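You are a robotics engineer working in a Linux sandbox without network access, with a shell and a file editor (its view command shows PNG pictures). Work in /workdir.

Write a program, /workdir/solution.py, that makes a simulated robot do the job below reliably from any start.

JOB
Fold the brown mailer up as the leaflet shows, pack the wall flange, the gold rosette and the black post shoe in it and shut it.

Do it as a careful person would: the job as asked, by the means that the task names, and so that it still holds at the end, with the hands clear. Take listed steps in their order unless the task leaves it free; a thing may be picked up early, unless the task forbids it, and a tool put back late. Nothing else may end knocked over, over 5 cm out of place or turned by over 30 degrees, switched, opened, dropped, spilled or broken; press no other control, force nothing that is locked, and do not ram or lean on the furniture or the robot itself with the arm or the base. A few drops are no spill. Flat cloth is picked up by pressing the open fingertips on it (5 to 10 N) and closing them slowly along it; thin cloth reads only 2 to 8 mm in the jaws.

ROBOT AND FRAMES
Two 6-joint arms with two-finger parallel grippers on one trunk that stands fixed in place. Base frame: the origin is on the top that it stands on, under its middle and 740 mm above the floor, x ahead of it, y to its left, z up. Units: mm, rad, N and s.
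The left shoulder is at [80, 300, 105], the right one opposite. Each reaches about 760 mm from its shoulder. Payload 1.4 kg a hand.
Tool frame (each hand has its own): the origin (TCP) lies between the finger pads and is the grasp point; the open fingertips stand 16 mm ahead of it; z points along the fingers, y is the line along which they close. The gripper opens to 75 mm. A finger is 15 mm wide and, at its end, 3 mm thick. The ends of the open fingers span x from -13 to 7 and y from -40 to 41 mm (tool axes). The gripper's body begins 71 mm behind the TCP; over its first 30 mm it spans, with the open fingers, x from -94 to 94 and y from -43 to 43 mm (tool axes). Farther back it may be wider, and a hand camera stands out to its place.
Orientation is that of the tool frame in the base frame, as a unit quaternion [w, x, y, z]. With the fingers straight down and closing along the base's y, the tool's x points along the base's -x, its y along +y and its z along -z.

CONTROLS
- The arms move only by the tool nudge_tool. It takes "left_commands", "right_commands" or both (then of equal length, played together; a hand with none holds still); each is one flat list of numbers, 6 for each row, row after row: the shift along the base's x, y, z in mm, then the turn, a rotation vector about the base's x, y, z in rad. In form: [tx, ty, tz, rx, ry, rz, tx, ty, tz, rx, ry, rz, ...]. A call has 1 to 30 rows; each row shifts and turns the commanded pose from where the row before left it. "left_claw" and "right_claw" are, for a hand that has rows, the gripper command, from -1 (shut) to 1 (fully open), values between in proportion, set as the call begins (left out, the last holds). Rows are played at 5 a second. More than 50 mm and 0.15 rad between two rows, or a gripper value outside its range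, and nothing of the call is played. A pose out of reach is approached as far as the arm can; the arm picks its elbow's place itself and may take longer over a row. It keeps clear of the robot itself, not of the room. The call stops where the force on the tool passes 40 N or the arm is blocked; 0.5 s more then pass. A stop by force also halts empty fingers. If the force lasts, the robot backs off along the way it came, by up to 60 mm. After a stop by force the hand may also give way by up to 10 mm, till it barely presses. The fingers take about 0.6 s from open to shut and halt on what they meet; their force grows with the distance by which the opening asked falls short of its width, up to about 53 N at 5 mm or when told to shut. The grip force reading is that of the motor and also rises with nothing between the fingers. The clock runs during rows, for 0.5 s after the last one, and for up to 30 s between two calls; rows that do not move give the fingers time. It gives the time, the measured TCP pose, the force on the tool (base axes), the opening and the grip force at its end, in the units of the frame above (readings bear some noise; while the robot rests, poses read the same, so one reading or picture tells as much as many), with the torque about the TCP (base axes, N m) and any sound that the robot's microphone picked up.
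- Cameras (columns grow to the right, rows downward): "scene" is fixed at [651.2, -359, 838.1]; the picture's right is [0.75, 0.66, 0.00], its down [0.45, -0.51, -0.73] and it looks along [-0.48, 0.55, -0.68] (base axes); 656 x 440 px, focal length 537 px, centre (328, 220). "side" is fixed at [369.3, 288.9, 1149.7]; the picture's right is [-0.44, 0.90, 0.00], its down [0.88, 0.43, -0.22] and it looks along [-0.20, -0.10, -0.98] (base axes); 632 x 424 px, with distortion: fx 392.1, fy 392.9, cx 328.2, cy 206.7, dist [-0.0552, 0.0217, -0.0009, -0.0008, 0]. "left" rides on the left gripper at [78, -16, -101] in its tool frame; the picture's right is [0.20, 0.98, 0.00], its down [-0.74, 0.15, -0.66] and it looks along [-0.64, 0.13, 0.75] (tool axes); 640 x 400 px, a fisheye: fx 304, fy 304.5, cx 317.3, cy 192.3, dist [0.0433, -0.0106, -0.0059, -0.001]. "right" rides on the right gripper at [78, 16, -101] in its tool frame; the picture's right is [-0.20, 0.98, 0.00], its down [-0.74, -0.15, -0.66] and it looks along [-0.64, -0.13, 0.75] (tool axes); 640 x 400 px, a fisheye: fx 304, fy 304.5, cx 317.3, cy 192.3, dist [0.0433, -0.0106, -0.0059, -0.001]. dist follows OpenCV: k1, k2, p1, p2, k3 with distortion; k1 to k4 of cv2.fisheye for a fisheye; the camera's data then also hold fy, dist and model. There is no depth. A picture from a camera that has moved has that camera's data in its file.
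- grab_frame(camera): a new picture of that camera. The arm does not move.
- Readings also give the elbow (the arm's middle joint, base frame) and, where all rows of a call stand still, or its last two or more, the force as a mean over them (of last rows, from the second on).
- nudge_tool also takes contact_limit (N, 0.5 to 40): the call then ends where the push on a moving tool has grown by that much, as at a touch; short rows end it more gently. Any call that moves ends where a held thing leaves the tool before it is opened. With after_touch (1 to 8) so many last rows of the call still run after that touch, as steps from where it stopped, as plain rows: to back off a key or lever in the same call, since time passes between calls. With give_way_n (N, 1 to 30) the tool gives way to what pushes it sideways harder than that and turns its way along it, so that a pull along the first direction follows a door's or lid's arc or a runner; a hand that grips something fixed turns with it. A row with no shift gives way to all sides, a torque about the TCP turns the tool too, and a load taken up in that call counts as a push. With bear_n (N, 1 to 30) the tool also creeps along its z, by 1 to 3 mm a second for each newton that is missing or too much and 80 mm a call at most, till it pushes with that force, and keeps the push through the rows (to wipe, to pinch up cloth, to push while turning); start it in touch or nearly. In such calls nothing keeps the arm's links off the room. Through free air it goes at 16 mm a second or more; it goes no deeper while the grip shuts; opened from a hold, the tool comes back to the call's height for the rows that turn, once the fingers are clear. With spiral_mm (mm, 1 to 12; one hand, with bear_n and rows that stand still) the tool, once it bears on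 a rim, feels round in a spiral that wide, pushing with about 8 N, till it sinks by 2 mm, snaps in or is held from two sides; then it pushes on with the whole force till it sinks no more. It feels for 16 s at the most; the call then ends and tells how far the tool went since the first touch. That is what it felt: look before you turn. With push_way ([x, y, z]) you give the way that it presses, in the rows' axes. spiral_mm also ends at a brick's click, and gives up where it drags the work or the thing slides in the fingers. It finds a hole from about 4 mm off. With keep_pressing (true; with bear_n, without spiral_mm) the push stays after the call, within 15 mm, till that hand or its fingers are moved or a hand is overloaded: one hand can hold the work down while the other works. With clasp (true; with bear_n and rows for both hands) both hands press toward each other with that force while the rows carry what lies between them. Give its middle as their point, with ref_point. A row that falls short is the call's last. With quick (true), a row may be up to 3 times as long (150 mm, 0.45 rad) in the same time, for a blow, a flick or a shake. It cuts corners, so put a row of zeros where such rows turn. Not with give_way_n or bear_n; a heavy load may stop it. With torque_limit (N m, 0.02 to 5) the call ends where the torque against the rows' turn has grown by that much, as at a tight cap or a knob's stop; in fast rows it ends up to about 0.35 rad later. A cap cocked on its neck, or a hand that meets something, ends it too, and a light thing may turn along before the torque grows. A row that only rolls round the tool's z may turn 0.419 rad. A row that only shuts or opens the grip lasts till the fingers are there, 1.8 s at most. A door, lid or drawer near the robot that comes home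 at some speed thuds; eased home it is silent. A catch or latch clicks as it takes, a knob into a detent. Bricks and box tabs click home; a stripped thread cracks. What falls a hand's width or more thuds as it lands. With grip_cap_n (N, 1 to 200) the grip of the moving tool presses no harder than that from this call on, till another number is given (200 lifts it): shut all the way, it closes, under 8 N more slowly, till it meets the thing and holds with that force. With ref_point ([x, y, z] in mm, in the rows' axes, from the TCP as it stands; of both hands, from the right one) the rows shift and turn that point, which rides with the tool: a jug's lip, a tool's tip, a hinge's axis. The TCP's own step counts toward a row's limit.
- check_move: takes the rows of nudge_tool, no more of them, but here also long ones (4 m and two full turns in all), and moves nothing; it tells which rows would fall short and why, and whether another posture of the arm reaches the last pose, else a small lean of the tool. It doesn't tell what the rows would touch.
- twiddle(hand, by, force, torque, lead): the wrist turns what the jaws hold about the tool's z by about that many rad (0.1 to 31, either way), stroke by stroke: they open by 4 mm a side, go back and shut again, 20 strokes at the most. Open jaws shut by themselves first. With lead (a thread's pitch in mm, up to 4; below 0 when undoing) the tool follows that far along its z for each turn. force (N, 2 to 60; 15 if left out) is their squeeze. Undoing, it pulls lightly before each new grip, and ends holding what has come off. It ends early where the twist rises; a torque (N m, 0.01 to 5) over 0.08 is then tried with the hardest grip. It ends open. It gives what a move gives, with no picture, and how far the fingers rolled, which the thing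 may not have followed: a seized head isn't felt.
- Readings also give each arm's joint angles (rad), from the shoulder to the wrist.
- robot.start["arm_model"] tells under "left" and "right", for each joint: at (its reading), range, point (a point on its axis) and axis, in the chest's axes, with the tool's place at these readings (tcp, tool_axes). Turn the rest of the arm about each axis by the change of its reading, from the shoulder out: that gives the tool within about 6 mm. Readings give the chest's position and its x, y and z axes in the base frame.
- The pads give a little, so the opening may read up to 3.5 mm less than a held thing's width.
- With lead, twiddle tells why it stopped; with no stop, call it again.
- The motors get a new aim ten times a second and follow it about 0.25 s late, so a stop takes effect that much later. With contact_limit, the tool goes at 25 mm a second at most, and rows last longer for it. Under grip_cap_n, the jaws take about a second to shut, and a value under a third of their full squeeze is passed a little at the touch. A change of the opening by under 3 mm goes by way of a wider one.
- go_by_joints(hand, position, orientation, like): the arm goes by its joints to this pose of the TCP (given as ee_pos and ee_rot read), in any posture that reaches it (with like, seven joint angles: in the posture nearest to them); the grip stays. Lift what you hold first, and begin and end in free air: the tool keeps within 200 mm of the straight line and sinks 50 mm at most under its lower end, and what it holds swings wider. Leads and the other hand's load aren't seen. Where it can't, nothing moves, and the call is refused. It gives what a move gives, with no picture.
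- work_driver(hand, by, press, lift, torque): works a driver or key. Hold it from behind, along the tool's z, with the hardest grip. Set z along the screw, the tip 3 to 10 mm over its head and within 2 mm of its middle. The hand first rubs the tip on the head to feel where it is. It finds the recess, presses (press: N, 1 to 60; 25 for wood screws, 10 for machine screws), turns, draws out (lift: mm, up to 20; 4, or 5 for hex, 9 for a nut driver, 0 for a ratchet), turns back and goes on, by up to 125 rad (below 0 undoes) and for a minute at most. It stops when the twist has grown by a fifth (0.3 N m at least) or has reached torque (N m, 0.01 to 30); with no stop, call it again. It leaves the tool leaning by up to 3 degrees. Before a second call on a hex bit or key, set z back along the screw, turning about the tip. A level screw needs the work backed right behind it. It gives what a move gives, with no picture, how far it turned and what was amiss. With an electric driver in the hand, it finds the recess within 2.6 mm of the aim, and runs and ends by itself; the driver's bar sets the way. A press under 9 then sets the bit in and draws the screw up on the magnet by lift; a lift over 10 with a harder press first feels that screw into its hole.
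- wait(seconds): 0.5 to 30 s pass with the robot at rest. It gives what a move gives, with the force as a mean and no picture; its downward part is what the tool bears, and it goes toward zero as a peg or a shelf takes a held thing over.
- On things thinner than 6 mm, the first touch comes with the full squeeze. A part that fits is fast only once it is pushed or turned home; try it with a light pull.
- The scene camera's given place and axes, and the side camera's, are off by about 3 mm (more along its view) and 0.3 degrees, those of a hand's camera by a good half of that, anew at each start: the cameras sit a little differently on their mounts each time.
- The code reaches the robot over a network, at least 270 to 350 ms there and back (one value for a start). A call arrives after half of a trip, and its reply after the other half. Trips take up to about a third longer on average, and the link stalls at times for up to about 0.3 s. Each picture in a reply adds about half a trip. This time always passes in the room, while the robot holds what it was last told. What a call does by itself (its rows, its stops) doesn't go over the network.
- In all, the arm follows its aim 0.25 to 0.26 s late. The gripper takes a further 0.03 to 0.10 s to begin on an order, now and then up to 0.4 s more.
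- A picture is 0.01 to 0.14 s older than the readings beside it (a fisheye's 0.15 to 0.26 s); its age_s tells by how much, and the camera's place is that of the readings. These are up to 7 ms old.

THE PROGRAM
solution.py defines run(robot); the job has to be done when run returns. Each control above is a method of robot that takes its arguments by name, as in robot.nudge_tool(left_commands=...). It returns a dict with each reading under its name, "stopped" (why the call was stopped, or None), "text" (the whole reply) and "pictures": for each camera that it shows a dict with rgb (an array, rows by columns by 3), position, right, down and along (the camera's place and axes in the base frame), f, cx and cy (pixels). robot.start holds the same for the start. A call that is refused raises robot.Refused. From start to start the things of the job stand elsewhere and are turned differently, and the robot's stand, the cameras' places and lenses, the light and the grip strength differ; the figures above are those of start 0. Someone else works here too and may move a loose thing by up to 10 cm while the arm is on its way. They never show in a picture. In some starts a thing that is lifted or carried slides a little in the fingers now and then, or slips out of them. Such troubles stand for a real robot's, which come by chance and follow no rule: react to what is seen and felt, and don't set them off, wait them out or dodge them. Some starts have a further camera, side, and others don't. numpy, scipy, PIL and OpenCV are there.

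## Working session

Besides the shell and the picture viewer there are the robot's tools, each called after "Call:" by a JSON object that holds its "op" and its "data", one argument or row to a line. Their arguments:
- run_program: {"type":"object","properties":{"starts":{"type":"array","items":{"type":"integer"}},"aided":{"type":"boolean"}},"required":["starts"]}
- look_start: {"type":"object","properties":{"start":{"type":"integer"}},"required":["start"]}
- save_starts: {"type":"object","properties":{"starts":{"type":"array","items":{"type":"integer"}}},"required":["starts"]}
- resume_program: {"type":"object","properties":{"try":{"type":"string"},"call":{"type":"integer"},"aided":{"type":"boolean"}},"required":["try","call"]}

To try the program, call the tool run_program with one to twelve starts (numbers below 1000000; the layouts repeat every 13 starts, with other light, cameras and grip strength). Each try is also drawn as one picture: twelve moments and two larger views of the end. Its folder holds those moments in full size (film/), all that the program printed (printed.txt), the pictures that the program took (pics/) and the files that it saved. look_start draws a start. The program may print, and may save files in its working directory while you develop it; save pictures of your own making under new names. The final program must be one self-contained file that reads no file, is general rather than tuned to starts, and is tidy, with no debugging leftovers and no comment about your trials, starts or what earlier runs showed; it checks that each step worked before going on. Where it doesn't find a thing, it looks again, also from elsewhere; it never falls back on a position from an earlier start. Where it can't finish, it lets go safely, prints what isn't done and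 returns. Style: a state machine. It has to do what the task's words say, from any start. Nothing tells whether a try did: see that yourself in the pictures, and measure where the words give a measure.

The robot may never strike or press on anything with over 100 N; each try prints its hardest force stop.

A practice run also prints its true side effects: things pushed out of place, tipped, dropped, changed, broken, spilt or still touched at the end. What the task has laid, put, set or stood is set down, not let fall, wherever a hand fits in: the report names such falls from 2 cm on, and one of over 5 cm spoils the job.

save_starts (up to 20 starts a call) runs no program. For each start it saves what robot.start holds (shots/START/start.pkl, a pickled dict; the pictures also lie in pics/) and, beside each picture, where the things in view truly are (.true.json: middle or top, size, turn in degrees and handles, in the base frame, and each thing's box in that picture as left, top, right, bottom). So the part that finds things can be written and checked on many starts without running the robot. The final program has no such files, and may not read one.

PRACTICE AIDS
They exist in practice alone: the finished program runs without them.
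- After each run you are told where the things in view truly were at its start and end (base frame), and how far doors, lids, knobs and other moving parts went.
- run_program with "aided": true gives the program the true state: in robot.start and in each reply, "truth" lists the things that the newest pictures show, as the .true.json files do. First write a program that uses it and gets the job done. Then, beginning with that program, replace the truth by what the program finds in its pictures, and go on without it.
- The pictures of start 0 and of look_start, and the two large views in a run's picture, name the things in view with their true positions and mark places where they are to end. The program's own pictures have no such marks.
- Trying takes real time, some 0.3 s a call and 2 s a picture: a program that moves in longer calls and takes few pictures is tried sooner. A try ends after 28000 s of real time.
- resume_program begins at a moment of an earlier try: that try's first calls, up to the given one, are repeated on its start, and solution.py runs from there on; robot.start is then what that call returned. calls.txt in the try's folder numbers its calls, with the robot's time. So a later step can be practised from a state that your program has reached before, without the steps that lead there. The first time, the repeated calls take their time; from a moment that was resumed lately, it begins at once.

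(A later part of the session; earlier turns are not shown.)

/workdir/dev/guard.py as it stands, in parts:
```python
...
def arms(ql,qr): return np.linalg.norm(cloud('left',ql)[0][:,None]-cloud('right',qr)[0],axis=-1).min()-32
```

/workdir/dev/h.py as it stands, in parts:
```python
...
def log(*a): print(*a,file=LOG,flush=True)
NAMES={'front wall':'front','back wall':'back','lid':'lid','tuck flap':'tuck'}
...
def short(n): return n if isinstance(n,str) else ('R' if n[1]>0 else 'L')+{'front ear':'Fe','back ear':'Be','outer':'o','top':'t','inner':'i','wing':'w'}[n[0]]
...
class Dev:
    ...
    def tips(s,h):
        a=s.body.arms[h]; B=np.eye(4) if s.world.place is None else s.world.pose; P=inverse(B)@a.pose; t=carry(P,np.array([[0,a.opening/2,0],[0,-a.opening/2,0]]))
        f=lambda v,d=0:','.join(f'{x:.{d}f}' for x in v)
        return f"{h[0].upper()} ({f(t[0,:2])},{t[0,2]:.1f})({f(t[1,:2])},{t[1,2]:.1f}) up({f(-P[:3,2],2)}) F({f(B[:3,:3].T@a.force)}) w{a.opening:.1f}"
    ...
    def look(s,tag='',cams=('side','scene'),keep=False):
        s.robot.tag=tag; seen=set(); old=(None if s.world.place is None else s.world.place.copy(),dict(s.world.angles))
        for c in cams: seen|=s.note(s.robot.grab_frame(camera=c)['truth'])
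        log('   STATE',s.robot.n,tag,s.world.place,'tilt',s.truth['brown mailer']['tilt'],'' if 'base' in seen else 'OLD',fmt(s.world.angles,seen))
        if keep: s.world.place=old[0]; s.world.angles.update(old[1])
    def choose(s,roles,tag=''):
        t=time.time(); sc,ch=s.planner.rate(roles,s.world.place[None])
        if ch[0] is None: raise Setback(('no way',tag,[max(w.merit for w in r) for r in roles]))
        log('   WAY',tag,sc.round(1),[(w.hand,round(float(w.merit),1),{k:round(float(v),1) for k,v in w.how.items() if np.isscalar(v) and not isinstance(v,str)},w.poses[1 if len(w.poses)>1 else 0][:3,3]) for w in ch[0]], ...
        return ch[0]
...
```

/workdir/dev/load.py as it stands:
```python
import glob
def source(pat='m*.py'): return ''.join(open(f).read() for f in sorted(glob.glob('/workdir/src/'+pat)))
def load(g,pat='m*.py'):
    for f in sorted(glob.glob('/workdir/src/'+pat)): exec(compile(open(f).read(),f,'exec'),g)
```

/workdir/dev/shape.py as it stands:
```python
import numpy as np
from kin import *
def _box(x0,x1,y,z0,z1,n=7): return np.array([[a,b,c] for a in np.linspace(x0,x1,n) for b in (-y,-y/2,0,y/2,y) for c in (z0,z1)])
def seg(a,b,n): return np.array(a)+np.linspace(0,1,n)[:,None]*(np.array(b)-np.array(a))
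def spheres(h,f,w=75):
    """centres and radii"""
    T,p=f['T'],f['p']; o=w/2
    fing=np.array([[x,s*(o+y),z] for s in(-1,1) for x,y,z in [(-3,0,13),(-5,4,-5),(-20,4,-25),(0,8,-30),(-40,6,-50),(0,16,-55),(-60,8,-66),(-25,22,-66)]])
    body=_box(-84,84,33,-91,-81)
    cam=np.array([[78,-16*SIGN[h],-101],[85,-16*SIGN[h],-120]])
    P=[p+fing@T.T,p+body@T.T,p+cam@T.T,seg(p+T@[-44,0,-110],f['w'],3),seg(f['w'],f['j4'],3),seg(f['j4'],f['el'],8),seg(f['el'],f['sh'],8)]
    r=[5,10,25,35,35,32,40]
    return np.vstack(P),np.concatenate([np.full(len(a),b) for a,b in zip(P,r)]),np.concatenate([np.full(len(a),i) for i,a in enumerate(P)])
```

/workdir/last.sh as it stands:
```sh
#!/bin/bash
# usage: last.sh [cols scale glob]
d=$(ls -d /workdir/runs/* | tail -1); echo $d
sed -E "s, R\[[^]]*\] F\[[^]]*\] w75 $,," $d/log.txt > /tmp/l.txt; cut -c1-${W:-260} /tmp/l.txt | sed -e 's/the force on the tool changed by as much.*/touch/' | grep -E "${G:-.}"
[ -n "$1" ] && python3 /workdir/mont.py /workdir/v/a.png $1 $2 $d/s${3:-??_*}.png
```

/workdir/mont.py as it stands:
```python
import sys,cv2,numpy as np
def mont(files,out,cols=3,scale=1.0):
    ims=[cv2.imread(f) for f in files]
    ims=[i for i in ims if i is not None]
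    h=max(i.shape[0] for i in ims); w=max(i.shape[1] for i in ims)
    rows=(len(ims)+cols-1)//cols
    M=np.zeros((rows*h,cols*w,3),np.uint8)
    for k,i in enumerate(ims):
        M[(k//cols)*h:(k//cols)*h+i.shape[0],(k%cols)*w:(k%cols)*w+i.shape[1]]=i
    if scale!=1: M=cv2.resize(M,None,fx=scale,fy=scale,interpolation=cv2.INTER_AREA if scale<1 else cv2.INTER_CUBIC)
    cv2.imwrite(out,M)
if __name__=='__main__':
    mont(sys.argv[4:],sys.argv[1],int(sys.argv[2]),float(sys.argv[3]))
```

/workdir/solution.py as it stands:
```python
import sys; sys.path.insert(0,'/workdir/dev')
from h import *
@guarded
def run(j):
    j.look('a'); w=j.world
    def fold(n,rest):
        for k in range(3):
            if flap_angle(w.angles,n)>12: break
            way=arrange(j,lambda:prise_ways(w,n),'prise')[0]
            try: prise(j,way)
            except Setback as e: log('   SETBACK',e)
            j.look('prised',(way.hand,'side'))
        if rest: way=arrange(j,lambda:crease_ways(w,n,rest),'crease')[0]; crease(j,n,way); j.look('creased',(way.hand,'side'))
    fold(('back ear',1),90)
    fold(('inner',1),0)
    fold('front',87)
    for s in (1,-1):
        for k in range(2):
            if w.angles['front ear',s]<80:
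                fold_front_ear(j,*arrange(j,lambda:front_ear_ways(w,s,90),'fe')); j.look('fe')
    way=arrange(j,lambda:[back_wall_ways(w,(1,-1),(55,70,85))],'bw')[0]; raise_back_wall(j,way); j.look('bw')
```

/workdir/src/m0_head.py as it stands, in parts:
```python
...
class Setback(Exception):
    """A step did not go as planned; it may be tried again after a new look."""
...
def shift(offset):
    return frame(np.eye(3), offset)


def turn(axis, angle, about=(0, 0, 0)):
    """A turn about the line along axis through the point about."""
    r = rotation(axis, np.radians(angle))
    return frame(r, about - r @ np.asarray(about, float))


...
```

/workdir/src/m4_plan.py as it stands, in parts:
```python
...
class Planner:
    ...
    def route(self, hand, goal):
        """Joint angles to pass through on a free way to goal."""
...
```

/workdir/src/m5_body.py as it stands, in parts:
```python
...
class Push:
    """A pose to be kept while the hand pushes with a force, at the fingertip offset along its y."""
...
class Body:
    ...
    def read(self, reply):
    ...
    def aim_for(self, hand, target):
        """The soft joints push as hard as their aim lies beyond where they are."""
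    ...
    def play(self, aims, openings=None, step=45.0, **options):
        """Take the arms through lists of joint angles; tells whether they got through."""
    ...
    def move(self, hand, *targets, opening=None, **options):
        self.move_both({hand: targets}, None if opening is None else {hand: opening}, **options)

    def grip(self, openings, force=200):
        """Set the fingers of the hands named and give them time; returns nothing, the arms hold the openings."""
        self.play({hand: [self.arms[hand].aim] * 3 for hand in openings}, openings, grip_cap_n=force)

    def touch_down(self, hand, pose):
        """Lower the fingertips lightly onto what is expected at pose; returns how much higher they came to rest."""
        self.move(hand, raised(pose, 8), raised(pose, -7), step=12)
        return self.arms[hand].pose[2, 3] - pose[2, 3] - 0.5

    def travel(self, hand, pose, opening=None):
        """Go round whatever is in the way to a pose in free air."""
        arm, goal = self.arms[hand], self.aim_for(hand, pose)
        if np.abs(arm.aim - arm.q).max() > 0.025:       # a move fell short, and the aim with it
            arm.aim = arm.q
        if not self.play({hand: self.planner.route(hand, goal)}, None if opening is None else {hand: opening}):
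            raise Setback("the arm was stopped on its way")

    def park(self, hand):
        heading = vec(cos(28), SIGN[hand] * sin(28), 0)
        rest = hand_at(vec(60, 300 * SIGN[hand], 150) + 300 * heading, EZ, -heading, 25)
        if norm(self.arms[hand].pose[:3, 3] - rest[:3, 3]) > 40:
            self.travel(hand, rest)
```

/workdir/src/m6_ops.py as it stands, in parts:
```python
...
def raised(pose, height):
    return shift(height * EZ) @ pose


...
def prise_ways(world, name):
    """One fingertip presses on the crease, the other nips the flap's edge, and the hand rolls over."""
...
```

```bash
cd /workdir; grep -l -i "pinch" dev/*.py runs/*/solution.py 2>/dev/null; sed -n 43,110p dev/lib2.py; cat dev/e24.py | head -40; ls runs/020_start1 | head -30
```

```text
runs/014_start12/solution.py
    def run(s,paths,claw=None,**k):
        """paths: hand -> list of (true pose, F, tip); interpolated in joint space to fit the row limits"""
        n=max(len(p) for p in paths.values()); Q={}
        for h,p in paths.items():
            p=[u if len(u)==3 else (u,None,(0,0,16)) for u in p]; p=p+[p[-1]]*(n-len(p))
            Q[h]=np.array([ik(h,*s.cmd[h])[0]]+[s.order(h,*u) for u in p]); s.goal[h]=p[-1][0]
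        out={h:[] for h in paths}; st=k.pop('step',45); tn=k.pop('turn',.14)
        for i in range(n):
            for m in range(1,200):
                S={h:[fk(h,Q[h][i]+(Q[h][i+1]-Q[h][i])*j/m) for j in range(m+1)] for h in Q}
                if all(np.linalg.norm(u[0]-v[0])<st and np.linalg.norm(rv(u[1]@v[1].T))<tn for P in S.values() for u,v in zip(P,P[1:])): break
            for h in Q: out[h]+=S[h][1:]
        for h in out:
            m=[ik(h,*u) for u in out[h]]; i=int(np.argmin([x[1] for x in m]))
            if m[i][1]<-.01: raise Stop(('ik',h,i,len(m),out[h][i][0],np.degrees(m[i][0]) if m[i][0] is not None else None))
        r=s.play(out,claw,**k)
        if any('out of reach' in x for x in r): raise Stop('short')
        return r
    def to(s,h,pose,F=None,tip=(0,0,16),claw=None,lin=False,**k):
        P=line(s.goal[h],pose,25,.14) if lin else [pose]
        return s.run({h:[(u,F,tip) for u in P]},None if claw is None else {h:claw},**k)
    def up(s,h,d,**k): return s.to(h,(s.goal[h][0]+np.array(d,float),s.goal[h][1]),lin=True,**k)
    def grip(s,h,w,n=2,**k): return s.play({h:[s.cmd[h]]*n},{h:max(-1,w/37.5-1)},**k)
    def err(s,h,tip=(0,0,16)):
        p,T=s.true(h); g=s.goal[h]; e=s.B.T@(p+T@tip-g[0]-g[1]@tip); a=np.degrees(s.B.T@rv(T@g[1].T)); log('      err',h,e,a); return e
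    def tipat(s,h,tip):
        p,T=s.true(h); return s.B.T@(p+T@np.array(tip,float)-s.O)
    def look(s,tag='',cams=('side',)):
        for c in cams: s.shot(c,tag)
        m=s.truth['brown mailer']; seen={x['name'].replace('brown mailer ','') for u in s.shots[-len(cams):] for x in u['truth']}
        s.ang={SHORT[n]:x['now'] for n,x in s.truth.items() if 'now' in x}
        log('   STATE',len(s.shots)-1,tag,m['centre'],m['yaw'],m['tilt'],'' if 'brown mailer' in seen else 'OLD',' '.join(f"{SHORT[n]}={x['now']:.0f}{'' if n in seen else '?'}" for n,x in s.truth.items() if 'now' in x and abs(x['now'])>1))
        s.frame()
def margin(h,poses):
    return min(ik(h,*u)[1] for u in poses)
def RX(a): return rx(np.radians(a))
def RY(a): return ry(np.radians(a))
def RZ(a): return rz(np.radians(a))

def guarded(f):
    def run(robot):
        b=Bot(robot)
        try: f(b)
        except (Stop,RuntimeError) as e:
            import traceback; log('STOP',e,[x.lineno for x in traceback.extract_tb(e.__traceback__) if 'solution' in x.filename]); b.look('stop',('scene','side'))
    return run
TIP=np.array([-3,0,16.])
from shape import spheres
def clear(h,pose,w=75):
    q,m=ik(h,*pose)
    if q is None: return -1,0,0,0
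    P,r,k=spheres(h,fk(h,q,True),w); a=k<5
    pole=(np.hypot(P[:,0],P[:,1])-r-np.where(P[:,2]<90,50,20)).min()
    base=(np.hypot(np.hypot(P[a,0]-60,P[a,1]-300*SIGN[h]),np.maximum(0,P[a,2]-125))-r[a]).min()
    return m,pole,base,(P[k>0,2]-r[k>0]).min()
def worst(h,poses):
    c=np.array([clear(h,u[0] if len(u)==3 else u) for u in poses]).min(0); c[0]=np.degrees(c[0]); return c
import guard
A=np.array
def score(b,h,P):
    o=R if h==L else L; qo=b.q(o); m=[]
    for u in P:
        q,g=ik(h,*(u[0] if len(u)==3 else u))
        if q is None: return A([-99,0,0.])
        m.append([np.degrees(g),guard.body(h,q),guard.arms(*((q,qo) if h==L else (qo,q)))])
    return np.min(m,0)
def best(b,h,opts):
    m=[score(b,h,o) for o in opts]; i=int(np.argmax([min(u[0]*3,u[1],u[2]) for u in m])); log('   opts',h,len(opts),i,m[i].round()); return opts[i]
import sys; sys.path.insert(0,'/workdir/dev')
from lib2 import *
A=np.array
def best(b,h,opts):
    m=[worst(h,o) for o in opts]; i=int(np.argmax([u[0] for u in m])); log('   opts',h,[u.round() for u in m],i); return opts[i]
def hold(b,h,p,F=12,yaws=(0,90,180,270)):
    o=best(b,h,[[b.tp([*p,60],tool(y),TIP),b.tp([*p,3],tool(y),TIP)] for y in yaws])
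    b.to(h,o[0],claw=0.2); b.to(h,o[1],lin=True); b.to(h,o[1],F=[0,0,-F]); log('   hold',b.tipat(h,TIP))
def flap(b,h,hinge,out,Ln,end,N=4,r=37,tag=''):
    e=A([*out,0.]); z=A([0,0,1.]); H=A([*hinge,1.5]); opts=[]
    for s in (1,-1):
        yaw=np.degrees(np.arctan2(e[1],e[0]))-90*s; ax=np.cross(z,e)
        T=rot(ax*np.radians(5))@tool(yaw); tip=A([-3,37.5*s,16])
        assert (T@[0,s,0])@e>.9
        def g(x,zz,fe=0,fz=0): return b.tp(H+e*x+z*zz,T,tip),b.B@(e*fe+z*fz),tip
        P=[g(Ln+7,40),g(Ln+7,2),g(Ln+7,-1.5,0,-3),g(Ln,-1.5,-N,-3),g(Ln,-1.5,-N,-1)]
        for a in np.radians(np.arange(5,51,7.5)):
            c,n=np.cos(a),np.sin(a); k=N*min(1,(1-a)*2.5); P.append(g(Ln*c+1.5*n,Ln*n-1.5*c,-k*c-n,-k*n+c))
        for a in np.radians([60,75,90]): P.append(g(Ln*np.cos(a)+1.5,r,-1.5,0))
        for a in np.radians(np.linspace(105,end,4)):
            c,n=np.cos(a),np.sin(a); P.append(g(r*c+1.5*n,r*n-1.5*c,-2*n,2*c))
        P.append(g(r*c+5,Ln+15))
        opts.append(P)
    P=best(b,h,opts)
    b.run({h:P[:1]},{h:1}); b.run({h:P[1:3]}); b.err(h,P[0][2]); b.run({h:P[3:5]}); b.err(h,P[0][2]); b.look(tag+'edge',(h,))
    b.run({h:P[5:9]}); b.err(h,P[0][2]); b.look(tag+'27',(h,)); b.run({h:P[9:15]}); b.err(h,P[0][2]); b.look(tag+'90',(h,))
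    b.run({h:P[15:-1]}); b.err(h,P[0][2]); b.r.wait(seconds=4); b.look(tag+'end',(h,)); b.run({h:P[-1:]}); b.look(tag+'free',(h,'side'))
@guarded
def run(b):
    b.frame()
    b.to(R,(A([300,-330,120.]),tool(0)))
    hold(b,R,(80,0))
    flap(b,L,(-95,85),(-1,0),52,150,tag='LBe')
    flap(b,L,(-87,192),(-1,0),62,170,r=50,tag='Lw')
    flap(b,L,(-176,0),(-1,0),69,165,r=55,tag='Li')
calls.pkl
calls.txt
film
film.png
log.txt
pics
printed.txt
s00_side_held.png
s01_side_free.png
s02_left_astride.png
s03_side_astride.png
s04_side_grip.png
s05_left_grip.png
s06_side_free.png
s07_scene_held90.png
s08_scene_free.png
s09_scene_held105.png
s10_scene_free.png
s11_scene_held120.png
s12_scene_free.png
s13_scene_stop.png
s14_side_stop.png
shots.pkl
solution.py
```

```bash
cd /workdir; for r in 016_start12 017_start1 018_start1 019_start1; do echo == $r; cat runs/$r/solution.py | cut -c1-240 | head -32; head -24 runs/$r/log.txt | cut -c1-150; done | head -150
```

```text
== 016_start12
import sys; sys.path.insert(0,'/workdir/dev')
from lib1 import *
def run(robot):
    b=Bot(robot); b.frame(); rng=np.random.default_rng(1); out=[]
    park={'left':([200,520,140],tool(55,20)),'right':([200,-520,140],tool(-55,20))}
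    b.play({h:jline(h,b.cmd[h],(np.array(park[h][0],float),park[h][1])) for h in SIGN})
    for h in SIGN:
        s=SIGN[h]; n=0
        while n<16:
            p=np.array([rng.uniform(170,350),s*rng.uniform(-80,220),rng.uniform(70,170)])
            T=tool(rng.uniform(-180,180),rng.uniform(-35,25),rng.uniform(-40,40))
            q,m=ik(h,p,T)
            if m<0.1: continue
            c=p+T@[78,0,-101]; a=T@[-.64,0,.75]
            if a[2]>-.55: continue
            g=c-a*c[2]/a[2]
            if np.linalg.norm(g-b.W([0,60,0]))>120: continue
            f=fk(h,q,True)
            if min(np.hypot(*u[:2]) for u in (c,f['w'],f['j4']))<150 or max(c[0],f['w'][0])>400: continue
            P=jline(h,b.cmd[h],(p,T))
            if min(u[0][2] for u in P)<55: continue
            r=b.play({h:P}); n+=1
            b.last=robot.wait(seconds=.5); pic=b.shot(h)
            c,R,k,res=fitflat(pic,b.O,b.B); D=(b.B@R.T)@camR(pic); pr,Rr=b.pose(h)
            pt=b.W(c)+D@(pr-pic['position']); log(h,k,round(res,2),pt-pr,np.degrees(rv(D)))
            out.append((h,np.delete(b.last[h+'_joint angles'],2),pr,Rr,pt,D@Rr,k,res,b.cmd[h]))
        b.go(h,*park[h],joint=True)
    pickle.dump(out,open('cal.pkl','wb'))
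1 L[199.1 521.8 140.4] F[1 1 0] w75 R[ 199.3 -520.2  140.1] F[ 1 -2  1] w75 
2 L[294.  -25.1 111.1] F[-1  3 -1] w75 R[ 199.8 -519.7  139.9] F[0 0 1] w75 
left 181 0.25 [-1.3  4.7 -7.9] [0.7 1.2 2.9]
3 L[268.9 108.1 127.6] F[ 2 -2  1] w75 R[ 199.9 -519.7  140. ] F[1 0 0] w75 
left 228 0.25 [-3.4  2.5 -6.2] [-0.2  2.1  2. ]
4 L[278.1 -15.5 140.1] F[-1  2 -3] w75 R[ 199.8 -519.7  140. ] F[0 0 0] w75 
left 219 0.25 [-2.   5.8 -7.4] [0.5 2.1 2.3]
5 L[282.9  23.8 151. ] F[ 1 -2  0] w75 R[ 199.9 -519.7  139.9] F[ 0 -1  0] w75 
left 257 0.25 [-1.5  5.4 -8.9] [-0.2  2.   1.8]
6 L[258.1  54.9  85.5] F[ 0 -1  1] w75 R[ 200.  -519.6  139.9] F[0 0 1] w75 
left 177 0.25 [-2.3  4.9 -4.5] [0.6 2.7 1.3]
7 L[234.1  69.4 101.8] F[ 1 -1  0] w75 R[ 199.8 -519.6  139.9] F[0 0 1] w75 
left 209 0.25 [-0.5  5.9 -6. ] [0.3 1.8 2.4]
8 L[269.8 -22.   78.3] F[-2  2 -1] w75 R[ 199.9 -519.6  139.8] F[ 0 -1  1] w75 
left 171 0.25 [-3.   6.2 -7.1] [0.9 1.7 2.3]
9 L[323.2 -59.7 142.9] F[ 2 -4  2] w75 R[ 199.9 -519.5  139.8] F[ 0  0 -1] w75 
left 248 0.25 [-3.8  4.9 -8.7] [0.4 1.9 2.2]
10 L[198.1 -64.3 114.7] F[ 1  5 -2] w75 R[ 199.7 -519.6  139.8] F[0 0 0] w75 
left 188 0.25 [  0.8   8.5 -10.6] [0.2 1.3 2.3]
11 L[268.6  -8.2 108.6] F[-2  0  0] w75 R[ 199.8 -519.5  139.8] F[0 0 0] w75 
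left 183 0.25 [ 2.7  1.7 -0.8] [0.9 2.1 2.3]
12 L[276.2 -17.9 148.8] F[ 2  1 -1] w75 R[ 199.8 -519.5  139.8] F[1 0 0] w75 
left 183 0.25 [-0.3  5.1 -8.6] [0.6 2.  2.3]
13 L[260.3 -11.6 115.9] F[-1  2 -2] w75 R[ 199.8 -519.4  139.8] F[-1  0  0] w75 
== 017_start1
import sys; sys.path.insert(0,'/workdir/dev')
from lib2 import *
def run(robot):
    b=Bot(robot); b.frame(); h=L
    T0=tool(180)   # tool y = -Y : finger +y is the front (edge) one
    X=40
    def pose(phi,z=3,y=-50.5,w=75,F=None):
        t=np.array([-3,-w/2,16.])
        return b.tp([X,y,z],RX(-phi)@T0,t),F,t
    b.run({h:[pose(-2.4,60)]}); b.run({h:[pose(-2.4,12)]}); b.err(h)
    b.run({h:[pose(-2.4,3,F=[0,0,-20])]},step=6); b.err(h); b.shot(h,'down')
    b.grip(h,0,5,grip_cap_n=5); w=b.w(h); y=b.tipat(h,[-3,-w/2,16])[1]; log(w,y)
    b.run({h:[pose(a,3,y,w,[0,0,-18]) for a in np.arange(4,58,7.5)]}); b.err(h)
    b.look('held')
    b.run({h:[pose(56.5,4,y,w,[0,0,-5])]}); b.grip(h,75); b.up(h,[0,0,40]); b.look('free')
    def g(phi,r=60,F=None,dz=0):
        A=RX(-(phi-90)); return b.tp(np.array([X,-56.5,1.5+dz])+A@[0,0,r],A@T0,[-3,0,8]),F,(0,0,0)
    b.run({h:[g(90,110)]},{h:.1}); b.run({h:[g(45,105)]}); b.run({h:[g(45,58,dz=-3)]},step=15); b.shot(h,'astride')
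    b.grip(h,0,4,grip_cap_n=200); b.look('grip')
    last=45
    for a in (70,90,105,120,135,150):
        b.run({h:[g(x,58,[0,0,-4]) for x in np.linspace(last,a,5)]}); b.err(h); b.look(f'held{a}',('scene',))
        last=a-25; b.run({h:[g(x,58) for x in np.linspace(a,last,4)]}); b.grip(h,30); b.look('free',('scene',)); b.grip(h,0,3)
    b.run({h:[g(x,58) for x in np.linspace(last,80,8)]}); b.look('back',('scene',));b.grip(h,60); b.look('free',('scene',))
1 L[231.5 121.1  76.4] F[ 2 -2  1] w75 R[ 400.2 -295.4  119.7] F[0 0 0] w75 
2 L[231.  120.6  30.5] F[-1  0  1] w75 R[ 400.2 -295.5  119.7] F[0 0 0] w75 
      err left [ 0.8 -0.6  1.9] [-0.5  0.1  0.1]
3 L[232.3 119.1  16.8] F[ 0 -2 17] w75 R[ 400.2 -295.6  119.7] F[0 0 0] w75 
      err left [-0.5 -2.2 -2.8] [-0.7 -0.  -0.2]
4 L[232.  119.5  16.8] F[-1  0 17] w73 R[ 400.2 -295.6  119.7] F[1 0 0] w75 
73.2 -53.24260730547385
5 L[191.6 122.3  31. ] F[-7 -3 18] w48 R[ 400.1 -295.5  119.6] F[-1  0  0] w75 {'left hand out of reach, approached as far as the arm can': "row 8 (ro
      err left [ -3.8   6.  -14.5] [11.   1.3 -1. ]
   STATE 1 held [143.0, 98.0, 2.0] 81.0 0  F=5
6 L[186.  123.8  21.7] F[-5 -3 12] w19 R[ 400.2 -295.6  119.7] F[0 0 0] w75 {'left hand out of reach, approached as far as the arm can': "row 1 (row 1
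7 L[201.  121.1  40.4] F[ 0  0 17] w74 R[ 400.2 -295.6  119.7] F[ 0 -1 -1] w75 
8 L[194.7 128.8  41.4] F[ 4 -1  7] w74 R[ 400.2 -295.5  119.7] F[0 0 0] w75 {'left hand out of reach, approached as far as the arm can': "row 2 (row 2
   STATE 2 free [145.0, 99.0, 2.0] 81.0 0  F=5
9 L[183.4 143.5  97.8] F[-1  2 -1] w43 R[ 400.2 -295.5  119.6] F[0 0 1] w75 
!! IK left 5 [279.3 117.8  81. ] (array([ 0.6,  0.8,  1.2,  1.9,  1.2, -1.2]), -0.3313818562989004)
10 L[218.1 135.2  89.5] F[-2  3 -1] w40 R[ 400.2 -295.7  119.6] F[0 0 0] w75 {'left hand out of reach, approached as far as the arm can': 'row 3 (row 
!! IK left 3 [246.3 122.7  44.5] (array([ 0.7,  0.7,  1.5,  1.6,  1.2, -1.1]), -0.11367167146104773)
11 L[221.7 133.6  80.9] F[ 0  1 -1] w40 R[ 400.2 -295.6  119.6] F[ 0 -1  0] w75 {'left hand out of reach, approached as far as the arm can': 'row 1 (r
12 L[221.6 133.5  80.8] F[-1  1  0] w0 R[ 400.2 -295.6  119.6] F[0 0 0] w75 
   STATE 4 grip [141.0, 102.0, 2.0] 82.0 0  F=5
!! IK left 1 [251.3 122.2  33.4] (array([ 0.7,  0.7,  1.5,  1.6,  1.2, -1.2]), -0.03732146234183076)
13 L[227.1 130.1  69.8] F[-1  0  0] w0 R[ 400.2 -295.6  119.6] F[0 0 0] w75 {'left hand out of reach, approached as far as the arm can': 'row 1 (row 1
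      err left [ 3.3 -6.2  8.1] [11.4 -3.8 -5.1]
== 018_start1
import sys; sys.path.insert(0,'/workdir/dev')
from lib2 import *
import re
def run(robot):
    b=Bot(robot); b.frame(); rng=np.random.default_rng(0); out=[]
    def probe(h,p,T,d,other):
        c=b.cmd[h]
        try: P=jline(h,c,(p,T),150,.7)
        except AssertionError: return
        if len(P)>8: return
        n0=len(P); P+=[(p+d*k,T) for k in range(1,31-n0)]
        rows=[]
        for u in P: rows+=list(u[0]-c[0])+list(rv(u[1]@c[1].T)); c=u
        try: r=robot.check_move(**{h+'_commands':[float(x) for x in rows]})
        except robot.Refused as e: log('ref',e); return
        if len(out)<3: log(r['text'])
        out.append((h,P,n0,r['text'],other)); return 1
    h=L; b.to(R,(np.array([200,-520,140.]),tool(-55,20))); b.to(L,(np.array([330,200,120.]),tool(-20,10)))
    while len(out)<350:
        az=rng.uniform(-.3,1.3); u=np.array([np.cos(az),np.sin(az),0]); T=tool(rng.uniform(-180,180),rng.uniform(-60,60),rng.uniform(-50,50))
        p=u*rng.uniform(230,330)+[0,0,rng.uniform(20,200)]
        if min(ik(h,p-u*k,T)[1] for k in (0,80,160))<.03: continue
        probe(h,p,T,-u*10,None)
    for po in (([250,-80,40],tool(0)),([250,-80,40],tool(90,20)),([250,-80,40],tool(-90,-20)),([220,-60,60],tool(0,0,30))):
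        b.to(R,(np.array(po[0],float)+[0,0,30],po[1])); n=len(out); o=b.cmd[R]
        while len(out)<n+70:
            az=rng.uniform(.6,2.2); u=np.array([np.cos(az),np.sin(az),0]); T=tool(rng.uniform(-180,180),rng.uniform(-45,45),rng.uniform(-45,45))
            p=o[0]+u*rng.uniform(260,300)+[0,0,rng.uniform(-40,80)]
            if min(ik(h,p-u*k,T)[1] for k in (0,80,160))<.03: continue
            probe(h,p,T,-u*10,o)
    pickle.dump(out,open('guard.pkl','wb'))
1 L[399.5 296.  102.8] F[ 1 -1  0] w75 R[ 194.6 -535.   146.1] F[ 1 -2  1] w75 
2 L[330.2 197.7 122.9] F[ 1 -1  1] w75 R[ 194.6 -535.4  146.1] F[0 0 0] w75 
left hand would fall short: row 11, 12, 13, 14, 15, 16, 17, 18, 19, 20, 21, 22, 23, 24, 25, 26, 27, 28, 29, 30 (row 11: the arm would meet the robot's
left hand would fall short: row 14, 15, 16, 17, 18, 19, 20, 21, 22, 23, 24, 25, 26, 27, 28, 29, 30 (row 14: the arm would meet the robot's body; short
left hand would fall short: row 2, 3, 4, 5, 6, 7, 8, 9, 10, 11, 12, 13, 14, 15, 16, 17, 18, 19, 20, 21, 22, 23, 24, 25, 26, 27, 28, 29, 30 (row 2: the
3 L[329.3 198.9 123.2] F[ 1 -1  0] w75 R[245.8 -59.   71.7] F[ 0 -1  0] w75 
4 L[329.2 198.6 123.3] F[0 1 0] w75 R[244.3 -62.7  75.1] F[1 0 1] w75 
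!! IK right 22 [248.1 -67.2  79.6] (array([ 0.6, -0.2,  2.4,  0.7,  1.3,  2.2]), -0.18555091629269826)
5 L[329.2 198.6 123.4] F[0 0 0] w75 R[240.6 -62.8  79.4] F[ 1  0 -1] w75 {'right hand out of reach, approached as far as the arm can': 'row 22 (row 22
6 L[329.3 198.6 123.5] F[0 1 0] w75 R[216.4 -47.   98.6] F[1 1 0] w75 
== 019_start1
import sys; sys.path.insert(0,'/workdir/dev')
from lib2 import *
@guarded
def run(b):
    b.frame(); h=L
```

```bash
cd /workdir; python3 - <<'E'
s=open('src/m5_body.py').read()
a=s.index('    def travel('); b=s.index('    def park(')
s=s[:a]+'''    def travel(self, hand, pose, opening=None):
        """Go round whatever is in the way to a pose in free air."""
        arm, goal = self.arms[hand], self.aim_for(hand, pose)
        if not self.play({hand: self.planner.route(hand, goal)}, None if opening is None else {hand: opening}):
            raise Setback("the arm was stopped on its way")
        if np.abs(arm.q - goal).max() > 0.022:       # an earlier stop has shifted the aim
            arm.aim = arm.q
            self.play({hand: [goal]})

'''+s[b:]
open('src/m5_body.py','w').write(s)
E
cat > solution.py <<'E'
import sys; sys.path.insert(0,'/workdir/dev')
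from h import *
import h as H
def trial(j,way,nip,bias,roll0,press,rows,dist=2):
    name, level, pivot, opening, span = (way.how[key] for key in ("name", "level", "pivot", "opening", "span"))
    body, arm, box, panel, hand = j.body, j.body.arms[way.hand], j.world.pose, PANELS[name], way.hand
    inward = -np.sign(level[:3, 1] @ panel.out)
    force = -press * EZ - 2 * box[:3, :3] @ panel.out
    down = turn(panel.axis, roll0, pivot) @ level
    body.travel(hand, box @ raised(down, 25), opening)
    down = raised(down, body.touch_down(hand, box @ down))
    body.move(hand, Push(box @ down, force, bias*inward * opening / 2), step=12)
    down = shift((span / 2 - dist - (down[:3, 3] - panel.hinge) @ panel.out) * panel.out) @ down
    body.move(hand, *[Push(box @ down, force, bias*inward * span / 2)] * 4, opening=span - 4, grip_cap_n=25); w1=arm.opening
    body.grip({hand: 0}, nip); t=j.tips(hand); w2=arm.opening
    if arm.opening > span - 12:
        pivot = down[:3, 3] - span / 2 * panel.out
        rolled = [box @ turn(panel.axis, a, pivot) @ down for a in np.linspace(0, 17, rows+1)[1:]]
        body.move(hand, *[Push(pose, force, inward * span / 2) for pose in rolled]); j.look('held',(hand,),keep=True)
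    a=[t_['now'] for k,t_ in j.truth.items() if NAMES.get(k.replace('brown mailer ',''))==name][0]
    log('RES',short(name),dict(nip=nip,bias=bias,roll0=roll0,press=press,rows=rows),f'w {w1:.1f} {w2:.1f} {arm.opening:.1f} ANGLE {a}',t[2:40])
    body.move(hand, Push(box @ down, -5*EZ)); body.move(hand, box @ raised(down, 25), opening=opening); j.look('free',(hand,'side'))
@guarded
def run(j):
    j.look('a'); w=j.world
    for n in (('inner',1),'front'):
      way=j.choose(prise_ways(w,n))[0]
      for nip,bias,roll0,press,rows in ((7,1,-1.3,25,4),(15,1,-1.3,25,4),(25,1,-1.3,25,4),(7,1,-2.6,25,4),(15,1,-2.6,25,4),(7,.6,-2.6,25,4),(15,.6,-2.6,25,4),(15,1,-2.6,25,2),(15,1,-4,25,4)):
        try: trial(j,way,nip,bias,roll0,press,rows)
        except Setback as e: log('RES setback',e); j.body.move(way.hand,raised(j.body.arms[way.hand].pose,30),opening=75)
E
```

```text
(no output)
```

Call:
{"op": "resume_program", "data": {
  "try": "033_start12",
  "call": 86,
  "aided": true
}}

```text
start 12: the program ran to its end; ended at 544 s after 203 calls; force stops 0; side effects: none; picture: runs/034_start12/film.png
truly, at the start (base frame, mm): brown mailer middle [132.0, -75.0, 2.0], turned -97.0 degrees; wall flange middle [171.0, -455.0, 24.0], turned -122.0 degrees; brown mailer inside top [136.0, -76.0, 3.0], turned -97.0 degrees; gold rosette middle [243.0, -500.0, 24.0], turned -122.0 degrees; black post shoe middle [315.0, -545.0, 23.0], turned -122.0 degrees; order board middle [243.0, -500.0, 8.0], turned -122.0 degrees; brown mailer left lid wing middle [326.0, 16.0, 2.0], turned to 0.0 degrees (shut 90.0, open 0.0); brown mailer left inner wall middle [157.0, 134.0, 2.0], turned to 0.0 degrees (shut 90.0, open 0.0); brown mailer left back ear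 middle [236.0, 33.0, 2.0], turned to 0.0 degrees (shut 90.0, open 0.0); brown mailer left wall top middle [152.0, 96.0, 2.0], turned to 0.0 degrees (shut 90.0, open 0.0); brown mailer left outer wall middle [148.0, 58.0, 2.0], turned to -0.0 degrees (shut 90.0, open 0.0); brown mailer right inner wall middle [108.0, -285.0, 2.0], turned to 0.0 degrees (shut 90.0, open 0.0); brown mailer right wall top middle [112.0, -247.0, 2.0], turned to 0.0 degrees (shut 90.0, open 0.0); brown mailer lid middle [314.0, -97.0, 2.0], turned to -0.0 degrees (shut 90.0, open 0.0); brown mailer tuck flap middle [400.0, -107.0, 2.0], turned to -0.0 degrees (shut 90.0, open 0.0); leaflet middle [540.0, -106.0, 133.0], turned -89.0 degrees
truly, at the end (base frame, mm): brown mailer middle [157.0, 222.0, 2.0], turned -44.0 degrees; wall flange middle [171.0, -455.0, 24.0], turned -122.0 degrees; brown mailer inside top [160.0, 225.0, 3.0], turned -44.0 degrees; gold rosette middle [243.0, -500.0, 24.0], turned -122.0 degrees; black post shoe middle [315.0, -545.0, 23.0], turned -122.0 degrees; brown mailer right front ear middle [181.0, 74.0, 6.0], turned to 0.1 degrees (shut 90.0, open 0.0); brown mailer front wall middle [93.0, 156.0, 6.0], turned to 7.7 degrees (shut 90.0, open 0.0); brown mailer right outer wall middle [253.0, 129.0, 2.0], turned to 0.1 degrees (shut 90.0, open 0.0); brown mailer right wall top middle [281.0, 102.0, 2.0], turned to -0.8 degrees (shut 90.0, open 0.0); brown mailer right inner wall middle [309.0, 76.0, 7.0], turned to 9.0 degrees (shut 90.0, open 0.0); order board middle [243.0, -500.0, 8.0], turned -122.0 degrees; brown mailer left front ear middle [8.0, 241.0, 6.0], turned to 0.1 degrees (shut 90.0, open 0.0); brown mailer right back ear middle [289.0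, 221.0, 27.0], turned to 86.8 degrees (shut 90.0, open 0.0); brown mailer back wall middle [221.0, 289.0, 2.0], turned to -0.1 degrees (shut 90.0, open 0.0); brown mailer left outer wall middle [60.0, 315.0, 2.0], turned to 0.0 degrees (shut 90.0, open 0.0); brown mailer left wall top middle [32.0, 342.0, 2.0], turned to -0.4 degrees (shut 90.0, open 0.0)
truly, parts that move: brown mailer left lid wing turns from 90 (shut) to 0 (open) degrees: 0 at the start, 0 to 0.1 on the way, 0.1 at the end; brown mailer left inner wall turns from 90 (shut) to 0 (open) degrees: 0 at the start, 0 to 19.5 on the way, 19.4 at the end; brown mailer left back ear turns from 90 (shut) to 0 (open) degrees: 0 at the start, 0 to 88.1 on the way, 86.7 at the end; brown mailer left wall top turns from 90 (shut) to 0 (open) degrees: 0 at the start, -0.6 to 0 on the way, -0.4 at the end; brown mailer left outer wall turns from 90 (shut) to 0 (open) degrees: -0 at the start, -0 to 0.2 on the way, 0 at the end; brown mailer right inner wall turns from 90 (shut) to 0 (open) degrees: 0 at the start, 0 to 26.6 on the way, 9 at the end; brown mailer right wall top turns from 90 (shut) to 0 (open) degrees: 0 at the start, -3.6 to 4.7 on the way, -0.8 at the end; brown mailer lid turns from 90 (shut) to 0 (open) degrees: -0 at the start, -0.8 to 0.1 on the way, -0 at the end
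```

```bash
cd /workdir; G='RES|STOP|free' ./last.sh 4 0.5 '*left_held*'
```

```text
/workdir/runs/034_start12
RES Ri {'nip': 7, 'bias': 1, 'roll0': -1.3, 'press': 25, 'rows': 4} w 72.1 70.6 70.4 ANGLE 14.4 (244,-3,-3.0)(174,-3,-1.2) up(0.03,0.0
   STATE 14 free [153. 186. -48.] tilt 0  RBe=88 Ri=1 LBe=87? Li=19?
RES Ri {'nip': 15, 'bias': 1, 'roll0': -1.3, 'press': 25, 'rows': 4} w 70.6 70.3 70.2 ANGLE 16.5 (244,-3,-2.6)(174,-3,-1.1) up(0.02,0.0
   STATE 26 free [149. 191. -49.] tilt 0  RBe=87 Ri=3 LBe=87? Li=19?
RES Ri {'nip': 25, 'bias': 1, 'roll0': -1.3, 'press': 25, 'rows': 4} w 69.6 68.8 65.8 ANGLE 20.9 (244,-4,-2.6)(175,-4,-1.0) up(0.02,0.0
   STATE 37 free [146. 196. -49.] tilt 0  RBe=87 Ri=7 LBe=87? Li=19?
RES Ri {'nip': 7, 'bias': 1, 'roll0': -2.6, 'press': 25, 'rows': 4} w 68.5 68.6 68.3 ANGLE 22.0 (244,-4,-4.2)(176,-4,-1.4) up(0.04,0.0
   STATE 48 free [146. 196. -49.] tilt 0  RBe=87 Ri=7 LBe=87? Li=19?
RES Ri {'nip': 15, 'bias': 1, 'roll0': -2.6, 'press': 25, 'rows': 4} w 66.9 66.8 66.2 ANGLE 23.3 (244,-3,-4.1)(177,-4,-1.3) up(0.04,0.0
   STATE 59 free [145. 199. -49.] tilt 0  RBe=87 Ri=9 LBe=87? Li=19?
RES Ri {'nip': 7, 'bias': 0.6, 'roll0': -2.6, 'press': 25, 'rows': 4} w 67.9 66.4 66.2 ANGLE 25.5 (244,-3,-4.1)(177,-3,-1.5) up(0.04,0.0
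   STATE 70 free [145. 198. -49.] tilt 0  RBe=87 Ri=10 LBe=87? Li=19?
RES Ri {'nip': 15, 'bias': 0.6, 'roll0': -2.6, 'press': 25, 'rows': 4} w 68.1 67.7 67.3 ANGLE 26.0 (243,-3,-5.1)(175,-3,-1.7) up(0.05,0.0
   STATE 81 free [144. 199. -49.] tilt 0  RBe=87 Ri=11 LBe=87? Li=19?
RES Ri {'nip': 15, 'bias': 1, 'roll0': -2.6, 'press': 25, 'rows': 2} w 66.9 66.5 66.4 ANGLE 26.6 (243,-3,-3.8)(177,-3,-1.2) up(0.04,0.0
   STATE 92 free [142. 200. -50.] tilt 0  RBe=87 Ri=11 LBe=87? Li=19?
RES Ri {'nip': 15, 'bias': 1, 'roll0': -4, 'press': 25, 'rows': 4} w 66.4 66.1 66.1 ANGLE 20.1 (248,-4,-3.5)(182,-5,-0.5) up(0.05,0.0
   STATE 103 free [142. 204. -50.] tilt 0  RBe=87 Rt=-1 Ri=8 LBe=87? Li=19?
RES front {'nip': 7, 'bias': 1, 'roll0': -1.3, 'press': 25, 'rows': 4} w 69.4 69.3 68.7 ANGLE 17.4 (78,-60,2.3)(78,-129,0.9) up(-0.02,-0.
   STATE 114 free [142. 205. -50.] tilt 0  front=2 RBe=87 Rt=-1 Ri=8 LBe=87 Li=19?
RES front {'nip': 15, 'bias': 1, 'roll0': -1.3, 'press': 25, 'rows': 4} w 67.7 67.6 67.6 ANGLE 18.0 (78,-61,2.4)(78,-129,1.7) up(-0.01,-0.
   STATE 125 free [146. 208. -49.] tilt 0  front=3 RBe=87 Rt=-1 Ri=8 LBe=87 Li=19?
RES front {'nip': 25, 'bias': 1, 'roll0': -1.3, 'press': 25, 'rows': 4} w 68.0 67.9 67.8 ANGLE 19.6 (78,-60,2.1)(78,-128,0.8) up(-0.02,-0.
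   STATE 136 free [150. 213. -48.] tilt 0  front=6 RBe=87 Ri=9 LBe=87 Li=19?
RES front {'nip': 7, 'bias': 1, 'roll0': -2.6, 'press': 25, 'rows': 4} w 66.9 66.8 66.8 ANGLE 19.2 (79,-63,2.1)(78,-130,0.1) up(-0.02,-0.
   STATE 147 free [151. 214. -48.] tilt 0  front=4 RBe=87 Ri=9 LBe=87 Li=19?
RES front {'nip': 15, 'bias': 1, 'roll0': -2.6, 'press': 25, 'rows': 4} w 67.6 67.4 67.4 ANGLE 20.7 (77,-62,2.3)(77,-129,0.4) up(-0.02,-0.
   STATE 158 free [152. 216. -47.] tilt 0  front=7 RBe=87 Ri=9 LBe=87 Li=19?
RES front {'nip': 7, 'bias': 0.6, 'roll0': -2.6, 'press': 25, 'rows': 4} w 67.9 67.9 67.9 ANGLE 20.7 (78,-61,2.0)(78,-129,-0.1) up(-0.02,-0
   STATE 169 free [153. 217. -46.] tilt 0  front=5 RBe=87 Ri=9 LBe=87 Li=19?
RES front {'nip': 15, 'bias': 0.6, 'roll0': -2.6, 'press': 25, 'rows': 4} w 67.4 67.4 67.2 ANGLE 22.1 (78,-62,2.2)(78,-130,-0.3) up(-0.02,-0
   STATE 180 free [153. 218. -45.] tilt 0  front=7 RBe=87 Ri=9 LBe=87 Li=19?
RES front {'nip': 15, 'bias': 1, 'roll0': -2.6, 'press': 25, 'rows': 2} w 68.0 68.0 68.0 ANGLE 22.4 (78,-62,1.8)(78,-130,-0.1) up(-0.01,-0
   STATE 191 free [154. 219. -45.] tilt 0  front=9 RBe=87 Ri=9 LBe=87 Li=19?
RES front {'nip': 15, 'bias': 1, 'roll0': -4, 'press': 25, 'rows': 4} w 67.2 66.1 65.9 ANGLE 22.6 (76,-63,2.2)(77,-129,-0.3) up(0.01,-0.
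   STATE 203 free [157. 222. -44.] tilt 0  front=8 RBe=87 Ri=9 LBe=87 Li=19?
```

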